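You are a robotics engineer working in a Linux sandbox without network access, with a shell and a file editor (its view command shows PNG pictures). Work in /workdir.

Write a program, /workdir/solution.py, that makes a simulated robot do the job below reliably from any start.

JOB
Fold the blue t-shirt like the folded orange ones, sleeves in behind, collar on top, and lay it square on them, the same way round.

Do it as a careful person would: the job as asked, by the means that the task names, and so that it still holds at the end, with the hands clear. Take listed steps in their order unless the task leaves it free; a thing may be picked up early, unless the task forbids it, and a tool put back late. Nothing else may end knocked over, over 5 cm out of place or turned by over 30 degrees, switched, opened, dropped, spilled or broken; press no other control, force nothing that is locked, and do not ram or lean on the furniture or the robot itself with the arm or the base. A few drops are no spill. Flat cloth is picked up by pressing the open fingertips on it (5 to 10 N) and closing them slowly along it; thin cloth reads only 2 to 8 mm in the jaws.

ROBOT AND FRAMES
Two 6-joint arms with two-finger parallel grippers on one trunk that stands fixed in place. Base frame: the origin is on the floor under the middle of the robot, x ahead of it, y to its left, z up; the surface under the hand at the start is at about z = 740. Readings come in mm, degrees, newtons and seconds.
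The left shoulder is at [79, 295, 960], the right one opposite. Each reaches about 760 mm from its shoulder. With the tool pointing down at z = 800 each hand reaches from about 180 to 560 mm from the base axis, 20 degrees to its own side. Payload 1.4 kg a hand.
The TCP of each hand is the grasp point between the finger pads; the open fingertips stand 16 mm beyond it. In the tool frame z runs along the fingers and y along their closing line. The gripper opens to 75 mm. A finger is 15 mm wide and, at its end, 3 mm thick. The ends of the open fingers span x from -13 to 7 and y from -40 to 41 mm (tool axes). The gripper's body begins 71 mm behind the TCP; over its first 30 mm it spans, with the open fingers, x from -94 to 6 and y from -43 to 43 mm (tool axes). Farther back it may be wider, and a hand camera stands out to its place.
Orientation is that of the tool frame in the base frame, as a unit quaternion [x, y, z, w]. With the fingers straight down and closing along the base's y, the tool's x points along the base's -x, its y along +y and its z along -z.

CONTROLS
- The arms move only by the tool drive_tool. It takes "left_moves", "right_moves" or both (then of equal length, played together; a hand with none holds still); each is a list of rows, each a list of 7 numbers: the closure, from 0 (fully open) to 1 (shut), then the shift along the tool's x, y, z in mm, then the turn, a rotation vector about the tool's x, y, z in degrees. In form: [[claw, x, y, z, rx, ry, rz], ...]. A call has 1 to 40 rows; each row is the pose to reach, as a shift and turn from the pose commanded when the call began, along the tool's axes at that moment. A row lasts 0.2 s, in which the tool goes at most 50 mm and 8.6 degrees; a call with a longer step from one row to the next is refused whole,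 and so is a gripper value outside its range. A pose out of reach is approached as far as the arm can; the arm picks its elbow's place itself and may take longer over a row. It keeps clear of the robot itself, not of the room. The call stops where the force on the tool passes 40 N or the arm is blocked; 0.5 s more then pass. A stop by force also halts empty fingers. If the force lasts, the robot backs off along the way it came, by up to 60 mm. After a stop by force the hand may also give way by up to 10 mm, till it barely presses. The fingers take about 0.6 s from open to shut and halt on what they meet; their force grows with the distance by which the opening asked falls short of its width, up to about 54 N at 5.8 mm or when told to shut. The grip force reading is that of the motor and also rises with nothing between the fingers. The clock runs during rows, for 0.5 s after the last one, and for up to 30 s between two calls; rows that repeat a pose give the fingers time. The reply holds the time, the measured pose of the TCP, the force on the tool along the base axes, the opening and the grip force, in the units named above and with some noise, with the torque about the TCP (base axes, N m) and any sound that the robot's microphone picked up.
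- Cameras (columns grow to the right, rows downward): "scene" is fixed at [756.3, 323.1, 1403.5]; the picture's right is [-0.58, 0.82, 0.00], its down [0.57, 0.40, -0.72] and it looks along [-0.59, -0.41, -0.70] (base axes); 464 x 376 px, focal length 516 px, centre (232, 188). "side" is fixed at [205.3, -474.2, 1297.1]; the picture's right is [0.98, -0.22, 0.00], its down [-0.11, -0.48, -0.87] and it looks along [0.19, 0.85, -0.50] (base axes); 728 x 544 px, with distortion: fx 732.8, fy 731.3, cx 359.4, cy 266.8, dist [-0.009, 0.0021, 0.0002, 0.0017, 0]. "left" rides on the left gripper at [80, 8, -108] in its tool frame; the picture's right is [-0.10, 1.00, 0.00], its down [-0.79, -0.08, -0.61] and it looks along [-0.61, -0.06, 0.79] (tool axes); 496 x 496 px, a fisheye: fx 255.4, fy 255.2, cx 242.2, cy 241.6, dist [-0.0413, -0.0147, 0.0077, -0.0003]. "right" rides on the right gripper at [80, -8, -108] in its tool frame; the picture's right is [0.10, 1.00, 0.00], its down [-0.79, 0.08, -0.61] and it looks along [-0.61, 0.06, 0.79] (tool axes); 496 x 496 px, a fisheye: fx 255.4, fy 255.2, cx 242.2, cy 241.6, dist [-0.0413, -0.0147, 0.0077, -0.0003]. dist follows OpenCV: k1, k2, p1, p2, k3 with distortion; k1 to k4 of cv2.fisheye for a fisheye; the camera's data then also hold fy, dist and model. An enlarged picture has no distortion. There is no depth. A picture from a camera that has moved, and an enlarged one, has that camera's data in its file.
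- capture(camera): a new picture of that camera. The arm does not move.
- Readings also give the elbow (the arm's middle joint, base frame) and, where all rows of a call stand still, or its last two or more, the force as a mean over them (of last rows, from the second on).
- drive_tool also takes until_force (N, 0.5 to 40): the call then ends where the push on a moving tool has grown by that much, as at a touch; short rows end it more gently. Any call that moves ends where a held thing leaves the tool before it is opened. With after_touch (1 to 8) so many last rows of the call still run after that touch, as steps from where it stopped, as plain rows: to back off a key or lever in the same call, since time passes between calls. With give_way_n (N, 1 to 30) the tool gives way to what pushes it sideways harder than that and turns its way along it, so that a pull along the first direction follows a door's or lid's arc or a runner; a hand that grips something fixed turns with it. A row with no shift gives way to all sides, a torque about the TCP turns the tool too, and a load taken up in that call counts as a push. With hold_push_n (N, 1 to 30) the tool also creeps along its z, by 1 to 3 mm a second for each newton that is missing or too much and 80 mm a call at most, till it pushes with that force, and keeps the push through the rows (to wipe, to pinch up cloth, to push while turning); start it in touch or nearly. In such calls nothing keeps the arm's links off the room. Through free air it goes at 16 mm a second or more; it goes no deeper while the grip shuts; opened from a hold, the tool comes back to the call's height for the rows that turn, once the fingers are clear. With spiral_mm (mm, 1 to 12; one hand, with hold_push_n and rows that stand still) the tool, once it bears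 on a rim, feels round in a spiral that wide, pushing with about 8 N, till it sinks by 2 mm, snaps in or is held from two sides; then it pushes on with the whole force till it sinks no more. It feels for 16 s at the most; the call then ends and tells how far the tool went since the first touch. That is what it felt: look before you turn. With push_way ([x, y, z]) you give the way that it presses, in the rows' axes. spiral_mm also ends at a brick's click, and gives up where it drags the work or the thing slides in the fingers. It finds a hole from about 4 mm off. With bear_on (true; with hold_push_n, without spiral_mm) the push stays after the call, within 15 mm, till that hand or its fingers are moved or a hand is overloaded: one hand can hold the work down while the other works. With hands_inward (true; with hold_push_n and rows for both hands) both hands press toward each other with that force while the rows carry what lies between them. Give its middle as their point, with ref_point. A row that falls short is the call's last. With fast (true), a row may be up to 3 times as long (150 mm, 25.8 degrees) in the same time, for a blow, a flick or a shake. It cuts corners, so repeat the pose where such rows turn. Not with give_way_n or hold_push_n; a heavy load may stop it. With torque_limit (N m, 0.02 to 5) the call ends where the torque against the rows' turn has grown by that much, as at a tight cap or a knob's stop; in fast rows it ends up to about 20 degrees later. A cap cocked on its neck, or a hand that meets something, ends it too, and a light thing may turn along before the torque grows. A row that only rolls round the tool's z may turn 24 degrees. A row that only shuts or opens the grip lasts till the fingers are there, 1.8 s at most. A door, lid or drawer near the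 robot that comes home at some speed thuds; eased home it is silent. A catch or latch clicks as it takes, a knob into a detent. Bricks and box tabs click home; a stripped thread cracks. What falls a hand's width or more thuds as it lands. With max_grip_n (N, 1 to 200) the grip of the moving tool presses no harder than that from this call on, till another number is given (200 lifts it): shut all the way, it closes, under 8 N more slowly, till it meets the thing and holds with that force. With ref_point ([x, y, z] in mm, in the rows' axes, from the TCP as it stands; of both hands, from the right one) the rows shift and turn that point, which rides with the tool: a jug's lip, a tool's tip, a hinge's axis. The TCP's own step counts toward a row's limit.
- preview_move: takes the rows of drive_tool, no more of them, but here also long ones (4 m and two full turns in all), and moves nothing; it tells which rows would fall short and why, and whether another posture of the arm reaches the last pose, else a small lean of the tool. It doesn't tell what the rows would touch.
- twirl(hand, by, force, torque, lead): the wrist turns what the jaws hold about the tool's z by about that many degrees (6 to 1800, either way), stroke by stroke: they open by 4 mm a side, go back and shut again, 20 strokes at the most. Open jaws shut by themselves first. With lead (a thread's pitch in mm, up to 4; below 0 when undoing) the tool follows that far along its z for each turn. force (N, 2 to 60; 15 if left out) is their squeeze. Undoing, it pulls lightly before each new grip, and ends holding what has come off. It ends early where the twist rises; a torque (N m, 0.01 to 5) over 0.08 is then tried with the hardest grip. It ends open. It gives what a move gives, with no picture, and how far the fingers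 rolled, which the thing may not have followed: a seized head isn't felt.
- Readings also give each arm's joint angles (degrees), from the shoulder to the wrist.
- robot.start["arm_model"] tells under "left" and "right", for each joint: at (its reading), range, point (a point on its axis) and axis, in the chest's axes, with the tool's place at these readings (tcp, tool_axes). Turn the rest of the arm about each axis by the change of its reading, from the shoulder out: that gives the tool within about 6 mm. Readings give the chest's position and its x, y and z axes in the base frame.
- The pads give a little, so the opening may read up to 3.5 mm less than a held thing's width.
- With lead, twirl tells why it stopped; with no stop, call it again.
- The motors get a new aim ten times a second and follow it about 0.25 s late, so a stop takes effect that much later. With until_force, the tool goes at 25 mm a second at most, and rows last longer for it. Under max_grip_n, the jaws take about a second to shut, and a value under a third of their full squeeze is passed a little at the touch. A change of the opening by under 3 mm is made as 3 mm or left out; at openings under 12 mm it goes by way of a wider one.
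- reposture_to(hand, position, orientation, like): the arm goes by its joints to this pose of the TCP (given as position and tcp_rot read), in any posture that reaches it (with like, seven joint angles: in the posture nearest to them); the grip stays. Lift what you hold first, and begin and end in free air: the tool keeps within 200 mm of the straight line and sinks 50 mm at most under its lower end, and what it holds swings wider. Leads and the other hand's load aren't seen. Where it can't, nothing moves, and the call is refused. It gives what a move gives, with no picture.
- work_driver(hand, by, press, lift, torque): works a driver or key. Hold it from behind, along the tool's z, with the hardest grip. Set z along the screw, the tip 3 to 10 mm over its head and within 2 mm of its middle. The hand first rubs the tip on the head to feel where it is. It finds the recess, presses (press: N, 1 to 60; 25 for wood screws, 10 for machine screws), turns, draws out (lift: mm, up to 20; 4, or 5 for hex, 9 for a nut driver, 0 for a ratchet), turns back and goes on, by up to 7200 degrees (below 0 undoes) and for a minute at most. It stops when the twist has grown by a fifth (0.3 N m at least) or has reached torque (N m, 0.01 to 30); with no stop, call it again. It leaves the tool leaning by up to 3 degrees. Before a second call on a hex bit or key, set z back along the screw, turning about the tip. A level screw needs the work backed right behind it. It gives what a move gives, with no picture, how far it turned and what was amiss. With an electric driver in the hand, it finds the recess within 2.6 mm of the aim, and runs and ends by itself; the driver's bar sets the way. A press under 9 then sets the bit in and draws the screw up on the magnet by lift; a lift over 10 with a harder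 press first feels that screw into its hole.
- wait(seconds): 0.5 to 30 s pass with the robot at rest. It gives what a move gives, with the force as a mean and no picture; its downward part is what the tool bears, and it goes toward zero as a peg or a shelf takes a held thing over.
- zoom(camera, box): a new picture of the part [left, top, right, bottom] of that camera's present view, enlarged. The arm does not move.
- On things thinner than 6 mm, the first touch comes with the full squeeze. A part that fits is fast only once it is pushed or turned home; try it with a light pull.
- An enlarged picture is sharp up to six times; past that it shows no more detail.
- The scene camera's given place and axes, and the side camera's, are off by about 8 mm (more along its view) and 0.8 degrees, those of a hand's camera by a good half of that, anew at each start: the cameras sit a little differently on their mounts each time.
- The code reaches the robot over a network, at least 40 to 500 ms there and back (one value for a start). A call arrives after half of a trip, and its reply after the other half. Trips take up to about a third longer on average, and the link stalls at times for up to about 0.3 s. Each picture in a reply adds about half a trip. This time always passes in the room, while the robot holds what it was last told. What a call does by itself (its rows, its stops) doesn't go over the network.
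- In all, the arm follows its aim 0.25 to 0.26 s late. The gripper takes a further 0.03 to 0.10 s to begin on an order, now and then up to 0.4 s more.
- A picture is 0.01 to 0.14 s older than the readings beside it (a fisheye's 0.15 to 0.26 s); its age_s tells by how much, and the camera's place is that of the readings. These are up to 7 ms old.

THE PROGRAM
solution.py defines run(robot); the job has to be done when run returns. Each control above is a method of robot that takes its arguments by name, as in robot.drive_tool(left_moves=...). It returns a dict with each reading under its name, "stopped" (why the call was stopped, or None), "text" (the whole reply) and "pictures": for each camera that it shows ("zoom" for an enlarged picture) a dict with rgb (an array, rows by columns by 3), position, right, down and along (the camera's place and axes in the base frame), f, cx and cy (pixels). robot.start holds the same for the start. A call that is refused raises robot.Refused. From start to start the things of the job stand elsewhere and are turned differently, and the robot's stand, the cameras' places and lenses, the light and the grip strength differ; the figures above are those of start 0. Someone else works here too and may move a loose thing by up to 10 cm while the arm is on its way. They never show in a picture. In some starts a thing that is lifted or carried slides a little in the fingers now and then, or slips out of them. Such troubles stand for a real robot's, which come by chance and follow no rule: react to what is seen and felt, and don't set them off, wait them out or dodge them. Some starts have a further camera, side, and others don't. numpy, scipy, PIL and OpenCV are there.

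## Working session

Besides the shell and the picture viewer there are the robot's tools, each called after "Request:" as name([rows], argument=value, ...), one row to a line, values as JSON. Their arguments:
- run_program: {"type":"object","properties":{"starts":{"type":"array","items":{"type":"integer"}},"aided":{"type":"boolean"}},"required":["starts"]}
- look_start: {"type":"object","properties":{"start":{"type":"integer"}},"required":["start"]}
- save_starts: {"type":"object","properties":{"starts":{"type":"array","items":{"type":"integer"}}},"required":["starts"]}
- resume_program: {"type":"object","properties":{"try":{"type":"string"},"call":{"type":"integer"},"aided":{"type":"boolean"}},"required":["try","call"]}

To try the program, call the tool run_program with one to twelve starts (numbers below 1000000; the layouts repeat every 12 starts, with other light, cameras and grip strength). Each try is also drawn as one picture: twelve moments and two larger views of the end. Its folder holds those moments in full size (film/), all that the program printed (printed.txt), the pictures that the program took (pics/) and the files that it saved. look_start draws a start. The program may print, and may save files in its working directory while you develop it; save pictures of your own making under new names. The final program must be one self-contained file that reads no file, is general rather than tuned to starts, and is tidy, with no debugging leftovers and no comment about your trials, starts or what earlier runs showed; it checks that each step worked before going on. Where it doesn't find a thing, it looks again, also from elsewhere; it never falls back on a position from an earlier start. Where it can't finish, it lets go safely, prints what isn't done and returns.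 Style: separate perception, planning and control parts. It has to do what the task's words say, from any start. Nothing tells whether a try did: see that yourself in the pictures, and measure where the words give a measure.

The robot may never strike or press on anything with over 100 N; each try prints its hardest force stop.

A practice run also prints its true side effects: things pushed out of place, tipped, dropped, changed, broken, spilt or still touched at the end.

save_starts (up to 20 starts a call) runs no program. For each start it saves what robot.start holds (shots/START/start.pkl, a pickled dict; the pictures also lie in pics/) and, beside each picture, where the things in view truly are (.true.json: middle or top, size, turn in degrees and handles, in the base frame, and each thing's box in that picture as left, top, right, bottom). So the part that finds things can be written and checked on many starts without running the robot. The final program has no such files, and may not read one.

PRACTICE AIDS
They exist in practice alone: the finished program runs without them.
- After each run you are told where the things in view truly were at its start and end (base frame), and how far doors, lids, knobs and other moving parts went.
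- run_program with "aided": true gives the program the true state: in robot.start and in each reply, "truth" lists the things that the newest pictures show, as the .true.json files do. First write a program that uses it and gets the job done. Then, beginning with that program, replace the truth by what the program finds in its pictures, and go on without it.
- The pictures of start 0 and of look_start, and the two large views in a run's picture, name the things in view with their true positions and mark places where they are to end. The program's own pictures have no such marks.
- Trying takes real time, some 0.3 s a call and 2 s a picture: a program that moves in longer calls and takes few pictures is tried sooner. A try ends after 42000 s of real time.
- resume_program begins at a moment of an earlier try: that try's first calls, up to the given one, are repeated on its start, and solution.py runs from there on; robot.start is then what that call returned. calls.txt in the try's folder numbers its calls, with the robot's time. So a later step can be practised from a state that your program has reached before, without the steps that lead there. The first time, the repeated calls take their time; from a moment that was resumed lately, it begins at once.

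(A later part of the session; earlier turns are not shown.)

```bash
cd /workdir; cat src/c_survey.py src/c_tshirt.py src/d_plan.py
```

```text
# ======================================================================================
# Perception: the shirt and the pile, seen from above
# ======================================================================================

CELL = 2.5
CLOTH_Z = TABLE_Z + 5.0


def resample(loop, step):
    """Points at even steps along a closed outline."""
    loop = np.vstack([loop, loop[:1]])
    length = np.r_[0.0, np.cumsum(norm(np.diff(loop, axis=0)))]
    places = np.linspace(0, length[-1], max(int(length[-1] / step), 8), endpoint=False)
    return np.stack([np.interp(places, length, loop[:, k]) for k in range(2)], 1)


def polygon_area(loop):
    return 0.5 * (left_of(loop) * np.roll(loop, -1, 0)).sum()


@dataclass
class Corner:
    """A place where the cloth's outline juts out."""
    tip: np.ndarray
    inward: np.ndarray
    sharpness: float


class Survey:
    """What several pictures together show of the blue shirt lying on the table."""

    def __init__(self, pictures, table):
        self.pictures = pictures
        corners = table.corners()
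        self.grid = grid = Grid(np.maximum(corners.min(0) - 60, [-100, -1000]),
                                np.minimum(corners.max(0) + 60, [1100, 1000]), CELL)
        blue, bare, yellow = np.zeros((3, *grid.shape))
        for picture in pictures:
            pixels = grid.pixels(picture, CLOTH_Z)
            cloth = picture.blue()
            printed = picture.print_on(cloth)
            cloth = shrink(grow(picture.to_blurred_edge(cloth) | shrink(printed, 1), 2), 2)
            hidden = grow(shrink(picture.robot() & ~cloth, 2), 4)
            blue += sample(cloth, pixels) > 0.5
            bare += sample(~cloth & ~hidden, pixels) > 0.5
            yellow += sample(printed, pixels) > 0.5
        mask = (blue > 0) & (bare == 0) & (table.outside(grid.points) < 50)
        self.mask = ndimage.binary_fill_holes(largest_patch(grow(shrink(mask, 1), 1)))
        self.print = self.mask & (yellow > 0)
        self.unseen = blue + bare == 0
        self.area = self.mask.sum() * CELL ** 2
        self.found = self.area > 8000
        if self.found:
            outline = grid.to_world(outer_contour(self.mask))
            outline = resample(ndimage.gaussian_filter1d(outline, 1.0, axis=0, mode="wrap"), 4.0)
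            self.outline = outline if polygon_area(outline) > 0 else outline[::-1]
            self.centre = grid.points[self.mask].mean(0)
            self.shape = Shape(grid, self.mask)
        self.print_area = self.print.sum() * CELL ** 2
        self.print_centre = grid.points[self.print].mean(0) if self.print_area else None

    def corners(self, span=10):
        ahead = unit(np.roll(self.outline, -span, 0) - self.outline)
        behind = unit(self.outline - np.roll(self.outline, span, 0))
        turn = np.degrees(np.arctan2((left_of(behind) * ahead).sum(1), (behind * ahead).sum(1)))
        peaks = (turn > 30) & (turn == ndimage.maximum_filter1d(turn, 2 * span - 3, mode="wrap"))
        return [Corner(self.outline[i], unit(ahead[i] - behind[i]), turn[i]) for i in np.nonzero(peaks)[0]]


# The shirt spread out, in its own axes: u runs across it, v from the hem to the collar.
HEM_CORNER, ARMPIT, CUFF, SLEEVE_TIP = (171.0, 0.0), (171.0, 278.0), (207.0, 288.0), (257.0, 363.0)
SHOULDER, COLLAR_SIDE, NAPE, PRINT = (163.0, 424.0), (52.0, 467.0), (30.0, 455.0), (0.0, 305.0)
HALF_SHIRT = np.array([HEM_CORNER, ARMPIT, CUFF, SLEEVE_TIP, SHOULDER, COLLAR_SIDE, NAPE])
SHIRT = np.vstack([HALF_SHIRT, HALF_SHIRT[::-1] * [-1, 1]])
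SHIRT_MIDDLE = np.array([0.0, 240.0])


def filled(grid, *polygons):
    image = np.zeros(grid.shape, np.uint8)
    for polygon in polygons:
        cv2.fillPoly(image, [np.round(grid.to_cells(polygon) * 16).astype(np.int32)], 1, shift=4)
    return image > 0


class Shape:
    """A patch on a grid that tells how far any point lies outside it; negative inside."""

    def __init__(self, grid, mask):
        self.grid = grid
        self.distance = grid.cell * np.where(mask, 0.5 - ndimage.distance_transform_edt(mask),
                                             ndimage.distance_transform_edt(~mask) - 0.5)

    def outside(self, points):
        cells = self.grid.to_cells(np.reshape(points, (-1, 2)))
        found = ndimage.map_coordinates(self.distance, cells.T[::-1], order=1, mode="nearest")
        return found.reshape(np.shape(points)[:-1])


@dataclass
class Spread:
    """The shirt lying flat, its middle at `origin` and its collar toward `angle`."""
    origin: np.ndarray
    angle: float
    score: float = 0.0

    @property
    def up(self):
        return heading(self.angle)

    @property
    def across(self):
        return -left_of(self.up)

    def on_table(self, own):
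        return self.origin + (np.asarray(own, float) - SHIRT_MIDDLE) @ np.array([self.across, self.up])

    def own(self, points):
        return SHIRT_MIDDLE + (points - self.origin) @ np.array([self.across, self.up]).T


SHIRT_GRID = Grid((-600, -400), (600, 900), CELL)


def fit_spread(survey):
    """The flat shirt that covers the cloth and shares the most of its outline."""
    shirt = Shape(SHIRT_GRID, filled(SHIRT_GRID, SHIRT))
    rim, outline = resample(SHIRT, 10.0), survey.outline[::3]
    field, stamp = Grid(survey.centre - 560, survey.centre + 560, 8.0), Grid((-340, -340), (348, 348), 8.0)
    distance = survey.shape.outside(field.points)
    near, edge = np.exp(-(distance / 12) ** 2).astype(np.float32), (abs(distance) < 4).astype(np.float32)
    guesses = []
    for angle in range(0, 360, 5):
        beyond = shirt.outside(Spread(np.zeros(2), angle).own(stamp.points))
        gain = cv2.matchTemplate(near, (abs(beyond) < 4).astype(np.float32), cv2.TM_CCORR)
        loss = cv2.matchTemplate(edge, np.clip(beyond / 20 - 0.5, 0, 1.5).astype(np.float32), cv2.TM_CCORR)
        _, score, _, cell = cv2.minMaxLoc(gain - loss)
        guesses.append(Spread(field.to_world(cell) + 340, angle, score))
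    scores = np.array([guess.score for guess in guesses])
    peaks = [g for g, top in zip(guesses, ndimage.maximum_filter1d(scores, 5, mode="wrap")) if g.score == top]

    def misses(x):
        spread = Spread(x[:2], x[2])
        return survey.shape.outside(spread.on_table(rim)), np.maximum(shirt.outside(spread.own(outline)), 0)

    fits = []
    for guess in sorted(peaks, key=lambda guess: -guess.score)[:6]:
        x = least_squares(lambda x: np.concatenate(misses(x)), np.r_[guess.origin, guess.angle], loss="arctan",
                          f_scale=9.0, x_scale=[4, 4, 1], max_nfev=20).x
        off_rim, uncovered = misses(x)
        spread = Spread(x[:2], x[2], 10.0 * np.exp(-(off_rim / 8) ** 2).sum()
                        - 12.0 * np.clip(uncovered / 20 - 0.5, 0, 1.5).sum())
        if survey.print_area > 2000:
            spread.score -= 6.0 * np.clip(norm(spread.on_table(PRINT) - survey.print_centre) - 25, 0, 80)
        fits.append(spread)
    return sorted(fits, key=lambda spread: -spread.score)


# ======================================================================================
# Planning: where the arms can be, and routes for both of them
# ======================================================================================

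SHELF_LOW, SHELF_HIGH = np.array([-200.0, -437.0, 600.0]), np.array([163.0, 437.0, 862.0])
MAST, MAST_RADIUS, UPPER_ARM_RADIUS = np.array([-40.0, 0.0]), 27.0, 48.0
# Balls that wrap an arm: the link that carries each, its place from that link's end, and its radius.
BALLS = np.array([[1, 0, 0, 0, 51], [2, -200, 0, -8, 34], [2, -155, -10, -3, 32], [2, -101, -5, 4, 27],
                  [2, -51, -11, -1, 27], [2, 12, -10, -3, 42], [3, 2, 3, -7, 38], [3, 64, 5, -1, 42],
                  [4, -10, 42, -76, 20], [4, -10, -51, -68, 16], [4, -88, 35, -84, 12], [4, -88, -52, -78, 12],
                  [4, -40, 0, -121, 30], [4, 33, 0, -123, 12], [4, 83, 8, -130, 18],
                  [4, -2, 35, -15, 12], [4, -7, -34, -18, 14]], float)
ABOVE_FINGERS = slice(0, -2)
PILE_HEIGHT, PINCH_FORCE = 41.0, 7.0


class Unreachable(Failure):
    """The arms cannot go where a plan wants them."""


def arm_balls(hand, q):
    points, axes = arm_chain(hand, q)
    links, places = BALLS[:, 0].astype(int), BALLS[:, 1:4] * [1, SIDE[hand], 1]
    return points[..., links, :] + (axes[..., links, :, :] @ places[..., None])[..., 0]


def body_gap(hand, balls):
    """How far an arm keeps from the shelf that carries it, from the mast and from its own upper arm."""
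    shelf = norm(np.maximum(np.maximum(SHELF_LOW - balls, balls - SHELF_HIGH), 0))
    gaps = np.minimum(shelf, norm(balls[..., :2] - MAST) - MAST_RADIUS)
    out, way = balls - shoulder(hand), balls[..., :1, :] - shoulder(hand)
    share = np.clip((out * way).sum(-1) / (way * way).sum(-1), -0.4, 1)
    own = np.where(BALLS[:, 0] > 2, norm(out - share[..., None] * way) - UPPER_ARM_RADIUS, np.inf)
    return (np.minimum(gaps, own) - BALLS[:, 4]).min(-1)


def arms_gap(left, right):
    squares = ((left ** 2).sum(-1)[..., :, None] + (right ** 2).sum(-1)[..., None, :]
               - 2 * left @ np.swapaxes(right, -1, -2))
    return (np.sqrt(np.maximum(squares, 0)) - BALLS[:, 4:] - BALLS[:, 4]).min((-1, -2))


@dataclass
class Stance:
    """Poses of a hand at one place, with what each costs and the balls round the arm."""
    poses: np.ndarray
    costs: np.ndarray
    balls: np.ndarray


class Space:
    """Tells how much room the arms have: in their joints, from the robot, the table and the pile."""

    def __init__(self, calibration):
        self.calibration = calibration
        self.pile = None

    def room(self, hand, poses, push=0.0):
        """Margins of one arm, scaled so that 0 is just enough and 5 is ample, and the balls round it."""
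        joints = joints_for(hand, poses)
        readings = joints - self.calibration.errors[hand][:6]
        if push:
            joints = readings = readings + yielding(hand, joints, push)
        balls = arm_balls(hand, (joints + readings) / 2)
        below = balls[..., 2] - TABLE_Z + 8 * push
        if self.pile:
            below = np.minimum(below, np.maximum(below - PILE_HEIGHT, self.pile.outside(balls)))
        gaps = [(body_gap(hand, arm_balls(hand, readings)) - 4) / 2,
                ((below - BALLS[:, 4])[..., ABOVE_FINGERS].min(-1) - 4) / 2]
        return np.concatenate([joint_margins(readings) - 2, np.stack(gaps, -1)], -1), balls

    def margins(self, poses):
        """All margins for poses of both hands, which stand side by side in the last axis but one."""
        (left, left_balls), (right, right_balls) = (self.room(hand, poses[..., i, :]) for i, hand in enumerate(HANDS))
        return np.concatenate([left, right, (arms_gap(left_balls, right_balls)[..., None] - 6) / 2.5], -1)

    def stance(self, hand, place, yaw, play=0, height=0.0, tilt=0.0):
        """The ways to stand at `place` with a yaw within `play` of `yaw`; those near `tilt` cost least."""
        turns, tilts = (a.ravel() for a in np.meshgrid(np.arange(-play, play + 1, 10.0), np.arange(0, 46, 5.0)))
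        poses = np.tile(np.r_[at_height(place, height), natural_yaw(hand, place, yaw), 0, 0], (len(turns), 1))
        poses[:, YAW] += turns
        poses[:, TILT] = tilts
        margins, balls = zip(self.room(hand, poses), self.room(hand, poses, 0.0 if height else PINCH_FORCE))
        least, balls = np.min(margins, axis=(0, 2)), np.stack(balls, 1)
        costs = abs(tilts - tilt) / 45 + (turns / (play + 10)) ** 2 + np.maximum(6 - least, 0) / 4
        good = np.nonzero(least > 1.5)[0]
        good = good[np.argsort(costs[good])[:40]]
        return Stance(poses[good], costs[good], balls[good])


    """The cost and the poses of the best way for two stances to be taken at once."""
    if not len(left.costs) or not len(right.costs):
        return np.inf, None
    gaps = arms_gap(left.balls[:, None], right.balls).min(-1)
    costs = np.where(gaps > 7, left.costs[:, None] + right.costs + np.maximum(25 - gaps, 0) / 12, np.inf)
    i, j = np.unravel_index(costs.argmin(), costs.shape)
    return costs[i, j], {"left": left.poses[i], "right": right.poses[j]} if costs[i, j] < np.inf else None


ROW_SECONDS, TURN_SPEED = 0.2, 100.0


def lifted(pose, by):
    return pose + [0, 0, by, 0, 0, 0]


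def placed(pose, place, height):
    return np.r_[at_height(place, height), pose[3:]]


@dataclass
class Row:
    """Both hands' poses, openings and downward pushes at the end of one row of the drive."""
    poses: np.ndarray
    widths: np.ndarray
    pushes: np.ndarray


class Route:
    """A path of both hands, put together leg by leg; `rows` bends it to where the arms can be."""

    def __init__(self, space, start):
        self.space = space
        self.wish, self.slack, self.legs = [start.poses], [np.zeros((2, 6))], []
        self.widths, self.pushes = start.widths.copy(), np.zeros(2)

    def end(self, hand):
        return self.wish[-1][HANDS.index(hand)]

    def jaws(self, hands, width, push=0.0):
        """The opening and the push for the legs that follow."""
        for hand in hands:
            self.widths[HANDS.index(hand)], self.pushes[HANDS.index(hand)] = width, push

    def move(self, goals, speed=300.0, exact=False):
        """Straight to `goals`, in one row at least; the turn of the tools may give unless `exact`."""
        start = self.wish[-1]
        goal = np.array([goals.get(hand, self.end(hand)) for hand in HANDS])
        count = int(max(norm(goal[:, :3] - start[:, :3]).max() / 40, abs(goal - start)[:, 3:].max() / 12)) + 1
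        for poses in np.linspace(start, goal, count + 1)[1:]:
            self.wish.append(poses)
            self.slack.append(np.array([self._slack(pose, width, exact and hand in goals)
                                        for hand, pose, width in zip(HANDS, poses, self.widths)]))
        self.legs.append((len(self.wish) - 1 - count, len(self.wish), speed, self.widths.copy(), self.pushes.copy()))

    def shift(self, hands, by, speed=300.0, exact=False):
        self.move({hand: self.end(hand) + np.r_[by, 0, 0, 0] for hand in hands}, speed, exact)

    def pause(self, rows):
        for _ in range(rows):
            self.legs.append((len(self.wish) - 1, len(self.wish), 1.0, self.widths.copy(), self.pushes.copy()))

    @staticmethod
    def _slack(pose, width, exact):
        """How far a pose may stray: a hand that holds cloth keeps its place, a low one its level."""
        if exact:
            return np.zeros(6)
        aloft = np.clip((pose[2] - TABLE_Z - 20) / 120, 0, 1)
        shift = 30.0 * max(aloft - 0.6, 0) / 0.4 if width > 0 else 0.0
        return np.array([shift, shift, shift / 2, 6 + 9 * aloft, 8 + 14 * aloft, 0.5 + 20 * aloft])

    def _bend(self):
        """The poses nearest to the wished ones that leave the arms room, changing smoothly."""
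        wish, slack = np.array(self.wish), np.array(self.slack)
        count = len(wish)
        steps = sparse.kron(sparse.diags([1.0, -1.0], [0, 1], (count - 1, count)), sparse.eye(12))
        steps = steps @ sparse.diags((slack / [8, 8, 8, 5, 5, 5]).ravel())
        keep = sparse.eye(12 * count) + steps.T @ steps
        probes = np.r_[np.zeros((1, 12)), 0.01 * np.eye(12)].reshape(13, 1, 2, 6)
        x, best = np.zeros_like(wish), (-np.inf, wish)
        for attempt in range(24):
            margins = self.space.margins(wish + slack * (x + probes))
            least = margins[0][slack.any((1, 2))].min(initial=9.0)
            best = max(best, (least, wish + slack * x), key=lambda found: found[0])
            if least > 3.5 or (attempt > 9 and best[0] > 1.5):
                break
            wants = 1.5 * np.logaddexp(0, 5 - margins)
            slopes = np.moveaxis(wants[1:] - wants[0], 0, -1) / 0.01
            blocks = np.swapaxes(slopes, 1, 2) @ slopes
            curvature = keep + sparse.bsr_matrix((blocks, np.arange(count), np.arange(count + 1)))
            step = spsolve(curvature.tocsc(), keep @ x.ravel() + (slopes * wants[0][..., None]).sum(1).ravel())
            x -= np.clip(step.reshape(x.shape), -0.8, 0.8) * (1.0 if attempt < 6 else 0.5)
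        return best

    def rows(self):
        least, poses = self._bend()
        if least < 0:
            raise Unreachable("the arms have no room for this move")
        rows = []
        for first, end, speed, widths, pushes in self.legs:
            leg = poses[first:end]
            steps = np.diff(leg, axis=0)
            seconds = np.maximum(norm(steps[..., :3]) / speed, norm(steps[..., 3:]) / TURN_SPEED).max(-1, initial=1e-6)
            clock = np.r_[0.0, np.cumsum(seconds)]
            for moment in np.linspace(0, clock[-1], int(clock[-1] / ROW_SECONDS) + 2)[1:]:
                pose = [np.interp(moment, clock, track) for track in leg.reshape(-1, 12).T]
                rows.append(Row(np.reshape(pose, (2, 6)), widths, pushes))
        return rows
```

```bash
cd /workdir; cat src/e_control.py src/f_legs.py dev/build.py dev/dbg.py dev/kit.py dev/fake.py dev/exp8.py dev/exp9.py
```

```text
# ======================================================================================
# Control: the arms and their cameras
# ======================================================================================

MAX_ROWS, MAX_CALL_TURN, PLAIN_SHIFT, PLAIN_TURN = 40, 160.0, 49.5, 8.5


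class Stopped(Failure):
    """A move did not run to its end."""


class Arms:
    """Plays rows of true poses on the robot, and takes pictures with the hands' cameras."""

    def __init__(self, robot, calibration):
        self.robot, self.calibration = robot, calibration
        self.space = Space(calibration)
        self.reply = robot.start
        self.aims = [self._read_frame(hand) for hand in HANDS]
        self.row = Row(None, np.full(2, OPENING), np.zeros(2))
        self.take_bearings()

    def _read_frame(self, hand):
        return (np.array(self.reply[hand + "_position"], float),
                Rotation.from_quat(self.reply[hand + "_tcp_rot"]).as_matrix())

    def _read_joints(self, hand):
        return np.delete(np.array(self.reply[hand + "_joint angles"], float), 2)

    def pose(self, hand):
        return self.calibration.true_pose(hand, self._read_joints(hand))

    def opening(self, hand):
        return self.reply[hand + "_grip_width"]

    def take_bearings(self):
        """Go on from where the hands truly are."""
        self.row = Row(np.array([self.pose(hand) for hand in HANDS]), self.row.widths, np.zeros(2))

    def picture(self, hand, box=None):
        if box is None:
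            data = self.robot.capture(camera=hand)["pictures"][hand]
        else:
            data = self.robot.zoom(camera=hand, box=[int(v) for v in box])["pictures"]["zoom"]
        return self.calibration.locate(Picture(hand, data, self._read_joints(hand)))

    def route(self):
        return Route(self.space, self.row)

    def _aims(self, row):
        """The TCP frames to command so that the soft arms truly stand and push as the row says."""
        aims = []
        for hand, pose, push in zip(HANDS, row.poses, row.pushes):
            joints = joints_for(hand, pose)
            tip, axes = tool_frame(hand, self.calibration.readings_for(hand, joints) + yielding(hand, joints, push))
            aims.append((tip - FINGERTIP * axes[:, 2], axes))
        return aims

    def play(self, rows):
        while rows:
            moves, aims, fast = ([], []), self.aims, False
            for row in rows[:MAX_ROWS]:
                ahead = self._aims(row)
                turns = [turn_between(old[1], new[1]) for old, new in zip(self.aims, ahead)]
                if norm(np.array(turns)).max() > MAX_CALL_TURN:
                    break
                for i, (place, axes) in enumerate(ahead):
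                    origin, frame = self.aims[i]
                    fast |= norm(place - aims[i][0]) > PLAIN_SHIFT or norm(turn_between(aims[i][1], axes)) > PLAIN_TURN
                    moves[i].append(np.r_[1 - row.widths[i] / OPENING, frame.T @ (place - origin), turns[i]].tolist())
                aims = ahead
            self._drive(moves, bool(fast), aims, rows[len(moves[0]) - 1])
            rows = rows[len(moves[0]):]

    def _drive(self, moves, fast, aims, last):
        preview = self.robot.preview_move(left_moves=moves[0], right_moves=moves[1])["text"]
        if "fall short" in preview:
            raise Unreachable(preview)
        self.reply = self.robot.drive_tool(left_moves=moves[0], right_moves=moves[1], fast=fast)
        self.aims, self.row = aims, last
        if self.reply["stopped"] or "out of reach" in self.reply["text"]:
            self.aims = [self._read_frame(hand) for hand in HANDS]
            self.take_bearings()
            raise Stopped(self.reply["stopped"] or "a hand fell short")


# ======================================================================================
# Planning: the legs of pinching, carrying and letting go
# ======================================================================================

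QUICK, BRISK, GENTLE, CREEP = 470.0, 235.0, 120.0, 47.0  # mm per second


def add_pinch(route, poses, width, slides=None):
    """Down onto the cloth with open jaws, press, and shut; a hand's slide ends at its pose."""
    slides = {hand: np.r_[(slides or {}).get(hand, (0, 0)), 0, 0, 0, 0] for hand in poses}
    starts = {hand: pose - slides[hand] for hand, pose in poses.items()}
    route.jaws(poses, width)
    route.move({hand: lifted(pose, 100) for hand, pose in starts.items()}, QUICK)
    route.move({hand: lifted(pose, 30) for hand, pose in starts.items()}, BRISK)
    route.move(starts, CREEP, exact=True)
    for share in (0.5, 1.0):
        route.jaws(poses, width, share * PINCH_FORCE)
        route.pause(1)
    for step in range(5):
        route.jaws(poses, width * (1 - step / 4), PINCH_FORCE + 0.5 * (step % 2))
        route.move({hand: pose + slides[hand] * min(step + 1, 4) / 4 for hand, pose in starts.items()}, exact=True)
    route.pause(1)
    route.jaws(poses, 0.0)


def add_release(route, hands, outward, width=40.0, sweep=35.0):
    """Open so that the inner finger stays put, and stroke the held edge down with it."""
    for opening, slide in ((0.0, width / 4), (width / 2, width / 4), (width, 0.0)):
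        route.jaws(hands, opening)
        route.shift(hands, np.r_[slide * outward, 0])
    route.shift(hands, np.r_[sweep * outward, 0], 2 * CREEP)
    route.shift(hands, [0, 0, 90], 1.5 * BRISK)


def survey_pose(hand, target):
    """High up and tipped so that the hand's camera has a clear view of the table toward `target`."""
    turn = min(-SIDE[hand] * bearing(target - shoulder(hand)[:2]), 34.0)
    return pose_at(hand, np.array([turn, -16.0, 85.0, 85.0, 90.0, 0.0]))
import glob,sys
src=''.join(open(f).read() for f in sorted(glob.glob('/workdir/src/*.py')))
open('/workdir/dev/sol.py','w').write(src)
"""development wrapper: logs every call and saves pictures"""
import sys,os,time,pickle,traceback
sys.path.insert(0,'/workdir/dev')
import numpy as np
np.set_printoptions(precision=1,suppress=True,linewidth=200)
LOG=None
def log(*a):
    global LOG
    if LOG is None: LOG=open('log.txt','a')
    print(*a,file=LOG,flush=True)
def start_no(): return int(os.getcwd().split('start')[-1].split('_')[0])
def blue(truth):
    for t in truth or []:
        if t['name'].startswith('blue'): return t
class Spy:
    def __init__(s,robot):
        s.r=robot;s.start=robot.start;s.Refused=robot.Refused;s.n=0;s.last=robot.start;s.truth=robot.start.get('truth');s.t0=time.time();s.tag=''
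    def __getattr__(s,name):
        def call(**kw):
            t=time.time();r=getattr(s.r,name)(**kw);s.n+=1
            if name=='preview_move':
                if 'every row' not in r['text']: log('PREVIEW',r['text'])
                return r
            if blue(r.get('truth')): s.truth=r['truth']
            if name in('capture','zoom'):
                pic=dict(r['pictures']['zoom' if name=='zoom' else kw['camera']])
                pickle.dump({'pic':pic,'cam':kw['camera'],'read':{k:v for k,v in s.last.items() if k not in('pictures','arm_model')},'truth':r.get('truth')},open(f"shot_{s.n:03d}_{kw['camera']}{'_z' if name=='zoom' else ''}.pkl",'wb'))
                log(f"#{s.n} {name} {kw['camera']} real={time.time()-t:.0f}")
            else:
                if 'time_s' in r: s.last=r
                pickle.dump((s.n,name,kw,{k:v for k,v in r.items() if k!='pictures'}),open('calls.pkl','ab'))
                n=max([len(v) for k,v in kw.items() if k.endswith('_moves')]+[0])
                log(f"#{s.n} {name} t={r.get('time_s')} real={time.time()-t:.0f}/{time.time()-s.t0:.0f} rows={n}",{k:v for k,v in kw.items() if not k.endswith('_moves')} or '',
                    *[f"{h[0].upper()} {np.round(r[h+'_position']).astype(int).tolist()} F{np.round(r[h+'_force']).astype(int).tolist()} w{r[h+'_grip_width']}" for h in('left','right') if h+'_position' in r],r.get('stopped') or '')
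                extra=[l for l in r['text'].split('\n') if l and not l.startswith(('left_','right_','time_s','chest','left joints','right joints','truth'))]
                if extra: log('    TEXT',' | '.join(extra)[:400])
            return r
        return call
def draw(S,name,marks=(),polys=(),half=380):
    """top view mosaic: robot at the bottom, its left on the left"""
    import cv2,sol
    c=S.centre if S.found else np.array([450,50.]);g=sol.Grid(c-half,c+half,1.5);best=np.full(g.shape,-1e9);im=np.zeros((*g.shape,3),np.float32)
    for p in S.pictures:
        px=g.pixels(p,sol.CLOTH_Z);ok=sol.sample(~sol.grow(sol.shrink(p.robot(),2),4),px)>.9
        w=np.where(ok,-sol.norm(g.points-p.position[:2])*(1 if p.fisheye is not None else .5),-1e8);u=w>best;im[u]=sol.sample(p.rgb,px)[u];best[u]=w[u]
    im=np.clip(im*1.25,0,255).astype(np.uint8)[...,::-1].copy()
    T=lambda P:(g.shape[0]-1-g.to_cells(P)[...,::-1]).astype(np.int32)
    im=im.transpose(1,0,2)[::-1,::-1].copy()
    if S.found: cv2.polylines(im,[T(S.outline)],True,(255,255,255),1)
    for P in polys: cv2.polylines(im,[T(np.asarray(P))],True,(0,0,255),1)
    for p,t,col in marks:
        q=tuple(map(int,T(np.asarray(p)[:2])));cv2.circle(im,q,4,col,-1);cv2.putText(im,t,(q[0]+5,q[1]-3),0,.5,col,1)
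    if name: cv2.imwrite(name,im)
    return im
"""helpers for trials"""
from dbg import *
from sol import *
import sol
NAMES=['H0','H1','S0','S1']
PILES={k:((v[0],v[1],771),v[2]) for k,v in enumerate([(560,-316,-92),(450,-377,-80),(494,-412,-107),(443,-321,-93),(141,-578,-158),(611,74,-58),(536,-462,-105),(416,-426,-103),(109,-698,-122),(512,-353,-114),(469,-330,-65),(569,-292,-111)])}
def mine(C,p): return rot_z((C.errors['right'][0]-C.errors['left'][0])/2)@np.array(p,float)
def pile_of(C,st):
    c,yaw=PILES[st%12];return Rectangle(mine(C,c)[:2],yaw+90+bearing(mine(C,[1,0,0])),244,215)
def load_cal(run):
    C=pickle.load(open(f'/workdir/runs/{run}/cal.pkl','rb'))
    if int(run[:3])<14: C.mounts={h:(s-[0,0,16],l) for h,(s,l) in C.mounts.items()}
    return C
def resume(robot,cal,aim):
    C=load_cal(cal);A=Arms(robot,C);a=pickle.load(open(f'/workdir/runs/{aim}.pkl','rb'));A.aims=[a[h] for h in HANDS] if isinstance(a,dict) else a
    A.row.widths=np.array([40.,40]);A.space.pile=pile_of(C,start_no());return C,A
def save(A,tag): pickle.dump(A.aims,open(f'aim_{tag}.pkl','wb'))
def box_for(pic,pts,pad=10):
    px=pic.project(np.c_[pts,np.full(len(pts),750.)]);lo,hi=px.min(0)-pad,px.max(0)+pad;s=min((hi-lo).max(),495);c=np.clip((lo+hi)/2,s/2,496-s/2)
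    return [*(c-s/2),*(c+s/2)]
def do(A,r): t=time.time();rows=r.rows();log('  planned',len(r.wish),'points',len(rows),'rows',round(time.time()-t,2));A.play(rows)
def see(A,C,robot,tag,marks=(),move=True,at=(450,50)):
    if move: r=A.route();r.move({h:survey_pose(h,np.array(at)) for h in HANDS},QUICK);r.pause(2);do(A,r)
    P=[A.picture(h) for h in HANDS];S=Survey(P,C.table)
    S=Survey(P+[A.picture(p.hand,box_for(p,S.outline,14)) for p in P],C.table)
    save(A,tag);b=blue(robot.truth);S.own=np.array([mine(C,p)[:2] for p in b['own_corners']+[b['neck']]]);S.fit=fit_spread(S)[0]
    draw(S,f'top_{tag}.png',[(p,n,(0,255,255)) for p,n in zip(S.own,NAMES+['N'])]+[(p,'',(0,255,0)) for p in marks],[S.fit.on_table(SHIRT)],half=330)
    log('LOOK',tag,'call',robot.n,'area',int(S.area),'print',int(S.print_area),'fit',S.fit,Rectangle.around(S.outline),b)
    return S
def edge_point(S,p,d):
    t=np.arange(0,400,1.);o=S.shape.outside(p+t[:,None]*d)>0
    return p+t[np.argmax(o)]*d
def straight_edge(S,p,d,half=130):
    E=np.array([edge_point(S,p+t*left_of(d),d) for t in np.linspace(-half,half,11)]);c=E.mean(0);v=np.linalg.svd(E-c)[2][0]
    n=left_of(v);return c,n*np.sign(n@d)
def strip_frame(S,up):
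    R=Rectangle.around(S.outline);v=R.along if R.length>R.width else left_of(R.along);v=v*np.sign(v@up)
    c1,n1=straight_edge(S,R.centre,left_of(v),110);c2,n2=straight_edge(S,R.centre,-left_of(v),110)
    v=-left_of(unit(n1-n2));c=(c1+c2)/2;t=(S.outline-c)@v;hem=edge_point(S,c,-v)
    log('STRIP width',norm(c1-c2),'length',t.max()-(hem-c)@v)
    return hem,v,t.max()-(hem-c)@v
def grab(A,P,width,slides=None):
    r=A.route();add_pinch(r,P,width,slides);do(A,r)
    log('GRAB',*[(h,p,'err',A.pose(h)-p,A.opening(h)) for h,p in P.items()])
    if min(A.opening(h) for h in P)<1.2: raise Failure('empty')
def holding(A,P):
    r=A.route();r.jaws(P,0.);return r
def synth(P):
    S=Survey.__new__(Survey);S.grid=g=Grid((-100,-900),(1000,800),CELL);S.mask=filled(g,P);S.shape=Shape(g,S.mask);S.print_area=0
    S.outline=resample(P,4.);S.outline=S.outline if polygon_area(S.outline)>0 else S.outline[::-1];S.centre=g.points[S.mask].mean(0);return S
"""kinematic stand-in to catch errors before a slow run"""
from kit import *
def frame_joints(h,p,R):
    yaw,lean,tilt=Rotation.from_matrix(R@TOOL_DOWN).as_euler("ZXY",degrees=True);return joints_for(h,np.r_[p+16*R[:,2],yaw,-tilt,lean])
class Fake:
    class Refused(Exception):pass
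    def __init__(s,st,aim=None):
        s.start=pickle.load(open(f'/workdir/shots/{st}/start.pkl','rb'));s.st=st;s.t=0;s.verbose=True
        s.truth=pickle.load(open(f'/workdir/dev/cal_{st}.pkl','rb'))[2];s.start['truth']=s.truth
        s.p={h:(np.array(s.start[h+'_position']),Rotation.from_quat(s.start[h+'_tcp_rot']).as_matrix()) for h in HANDS}
        if aim:
            a=pickle.load(open(f'/workdir/runs/{aim}.pkl','rb'));s.p=dict(a) if isinstance(a,dict) else dict(zip(HANDS,a));s.start.update(s.reply())
    def reply(s):
        r={'stopped':None,'text':'','time_s':round(s.t,1),'truth':s.truth}
        for h in HANDS:
            r[h+'_position']=s.p[h][0].tolist();r[h+'_tcp_rot']=Rotation.from_matrix(s.p[h][1]).as_quat();r[h+'_force']=[0,0,0];r[h+'_grip_width']=5.
            r[h+'_joint angles']=np.insert(frame_joints(h,*s.p[h]),2,0)
        return r
    def drive_tool(s,fast=False,**kw):
        for h in HANDS:
            if h+'_moves' not in kw: continue
            p0,R0=s.p[h];assert len(kw[h+'_moves'])<=40
            for row in kw[h+'_moves']:
                p,R=p0+R0@row[1:4],R0@rot_vector(row[4:]);k=3 if fast else 1
                assert 0<=row[0]<=1 and norm(p-s.p[h][0])<=50*k and norm(turn_between(s.p[h][1],R))<=8.6*k,(norm(p-s.p[h][0]),norm(turn_between(s.p[h][1],R)))
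                s.p[h]=p,R
            n=len(kw[h+'_moves'])
        s.t+=n*.2+.8;return s.reply()
    def wait(s,seconds): s.t+=seconds;return s.reply()
    def capture(s,camera): return {'pictures':{camera:s.start['pictures'][camera]},'truth':s.truth}
    def zoom(s,camera,box): return {'pictures':{'zoom':s.start['pictures'][camera]},'truth':s.truth}
    def preview_move(s,**kw):
        Q={}
        for h in HANDS:
            p0,R0=s.p[h];Q[h]=np.array([frame_joints(h,p0+R0@row[1:4],R0@rot_vector(row[4:])) for row in kw[h+'_moves']])
        m=[joint_margins(Q[h]) for h in HANDS];B=[arm_balls(h,Q[h]) for h in HANDS];b=[body_gap(h,x) for h,x in zip(HANDS,B)];g=arms_gap(*B)
        if s.verbose: print('preview',len(g),'joint',[int(v.min()) for v in m],'body',[int(v.min()) for v in b],'arms',int(g.min()),'at',g.argmin(),'roll',[int(abs(Q[h][:,5]).max()) for h in HANDS])
        return {'text':'every row is in reach'}
from kit import *
def packet(A,robot,P,v,centre,ang,grip=25,top=0):
    w=heading(ang);turn=wrap(ang-bearing(v));mid=(P['left']+P['right'])[:2]/2;D=244-grip
    off={h:(P[h][:2]-mid)@left_of(v) for h in HANDS};off={h:o-4*np.sign(o) for h,o in off.items()}
    cost,E=together(*[A.space.stance(h,centre-(122-grip)*w+off[h]*left_of(w),P[h][YAW]+turn,30,15,P[h][TILT]) for h in HANDS]);log('END STANCE',cost,E)
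    r=holding(A,P)
    def to(c,z,k,speed): r.move({h:placed(P[h]+k*(E[h]-P[h]),c+off[h]*left_of(heading(bearing(v)+k*turn)),z) for h in HANDS},speed)
    to(mid,70,0,BRISK)
    for k in np.linspace(0,1,7)[1:]: to(mid+k*(centre+140*w-mid),70+(top+D+45-70)*min(1.7*k,1),k,BRISK)
    r.pause(2)
    for s,z,pace in((140,D+5,.6),(80,D-40,.8),(-122+grip+45,48,.8),(-122+grip,15,.5)): to(centre+s*w,top+z,1,pace*BRISK)
    add_release(r,HANDS,-w);do(A,r)
def frame(S,up):
    R=Rectangle.around(S.outline);v=max((heading(R.angle+90*k) for k in range(4)),key=lambda d:d@up)
    e,n=straight_edge(S,R.centre,-v,70);v=-n;l=[edge_point(S,R.centre,d*left_of(v)) for d in(1,-1)];t=(S.outline-e)@v
    c=(l[0]+l[1])/2;c=c+v*((e-c)@v+t.max()/2);log('PACKET',c,bearing(v),t.max(),norm(l[0]-l[1]));return Rectangle(c,bearing(v),t.max(),norm(l[0]-l[1]))
def look_pile(A,C,robot,tag):
    T=A.space.pile;az=bearing(T.centre-shoulder('right')[:2]);r=A.route()
    r.move({'right':np.r_[T.centre+85*heading(az),1040,az,30,0],'left':pose_at('left',np.array([45,-16,85,85,90,0.]))},QUICK);r.pause(2);do(A,r)
    for k in HANDS:
        q=A.picture(k);z=A.picture(k,box_for(q,Rectangle(T.centre,T.angle,340,340).corners()));cv2.imwrite(f'pile_{tag}_{k}.png',z.rgb[...,::-1])
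    cv2.imwrite(f'pile_{tag}_scene.png',robot.zoom(camera='scene',box=[90,90,290,290])['pictures']['zoom']['rgb'][...,::-1]);save(A,tag);log('END',robot.truth)
def side_drag(A,C,robot,F,lift,width=55):
    T=A.space.pile;n=-left_of(F.along);m=-left_of(T.along);a=F.point(0,-F.width/2)-(width/2+1)*n;b=T.point(0,-F.width/2)-(width/2+1)*m;L=norm(b-a)
    p=A.space.stance('right',a,F.angle).poses[0];P={'right':p}
    grab(A,P,width,{'right':-n*(width/2-3)});p=p+[0,0,0,wrap(T.angle-F.angle),0,0];r=holding(A,P)
    for s,z in((30,45),(70,lift),(L-130,lift),(L-60,41+22),(L,41+14)):
        r.move({'right':placed(p,a+s*unit(b-a),z)},140)
        if s==L-130: do(A,r);r=holding(A,P);cv2.imwrite('mid_scene.png',robot.zoom(camera='scene',box=[90,70,330,310])['pictures']['zoom']['rgb'][...,::-1])
    add_release(r,['right'],m);do(A,r)
AIM='012_start3/aim_1'
def run(robot):
    robot=Spy(robot);C,A=resume(robot,'009_start3',AIM)
    try:
        S=see(A,C,robot,0,move=False);hem,v,L=strip_frame(S,heading(96));mid=hem+(L-243)*v
        e=[edge_point(S,mid,d*left_of(v))-20*d*left_of(v) for d in(1,-1)]
        cost,P=together(*[A.space.stance(h,p,bearing(v)-90,10,height=.01) for h,p in zip(HANDS,e)]);log(cost,P)
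        for p in P.values(): p[2]=TABLE_Z
        r=A.route();r.move({'left':lifted(P['left'],150)+[-20,120,0,0,0,0],'right':lifted(P['right'],150)},QUICK);do(A,r)
        grab(A,{'right':P['right']},55)
        r=holding(A,['right']);r.pause(1);do(A,r);grab(A,{'left':P['left']},55)
        packet(A,robot,P,v,np.array([440,-20.]),0)
        S=see(A,C,robot,1);F=frame(S,heading(0));side_drag(A,C,robot,F,90);look_pile(A,C,robot,2)
    except Exception: log(traceback.format_exc())
from exp8 import *
import exp8
def run(robot):
    robot=Spy(robot);C,A=resume(robot,'009_start3',AIM)
    P={'left':np.array([317.2,67.2,740,3.7,20,0]),'right':np.array([497.9,78.7,740,3.7,25,0])}
    A.row=Row(np.array([P[h] for h in HANDS]),np.zeros(2),np.array([7.,0]));A.aims=A._aims(A.row);A.row.pushes=np.zeros(2)
    try:
        r=holding(A,P);r.move({h:lifted(P[h],60)+[4*SIDE[h],0,0,0,0,0] for h in HANDS},BRISK);do(A,r)
        for h in HANDS: cv2.imwrite(f'grip_{h}.png',A.picture(h,[170,150,330,310]).rgb[...,::-1])
        packet(A,robot,P,heading(93.7),np.array([440,-20.]),0)
        S=see(A,C,robot,1);F=frame(S,heading(0));side_drag(A,C,robot,F,90);look_pile(A,C,robot,2)
    except Exception: log(traceback.format_exc())
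```

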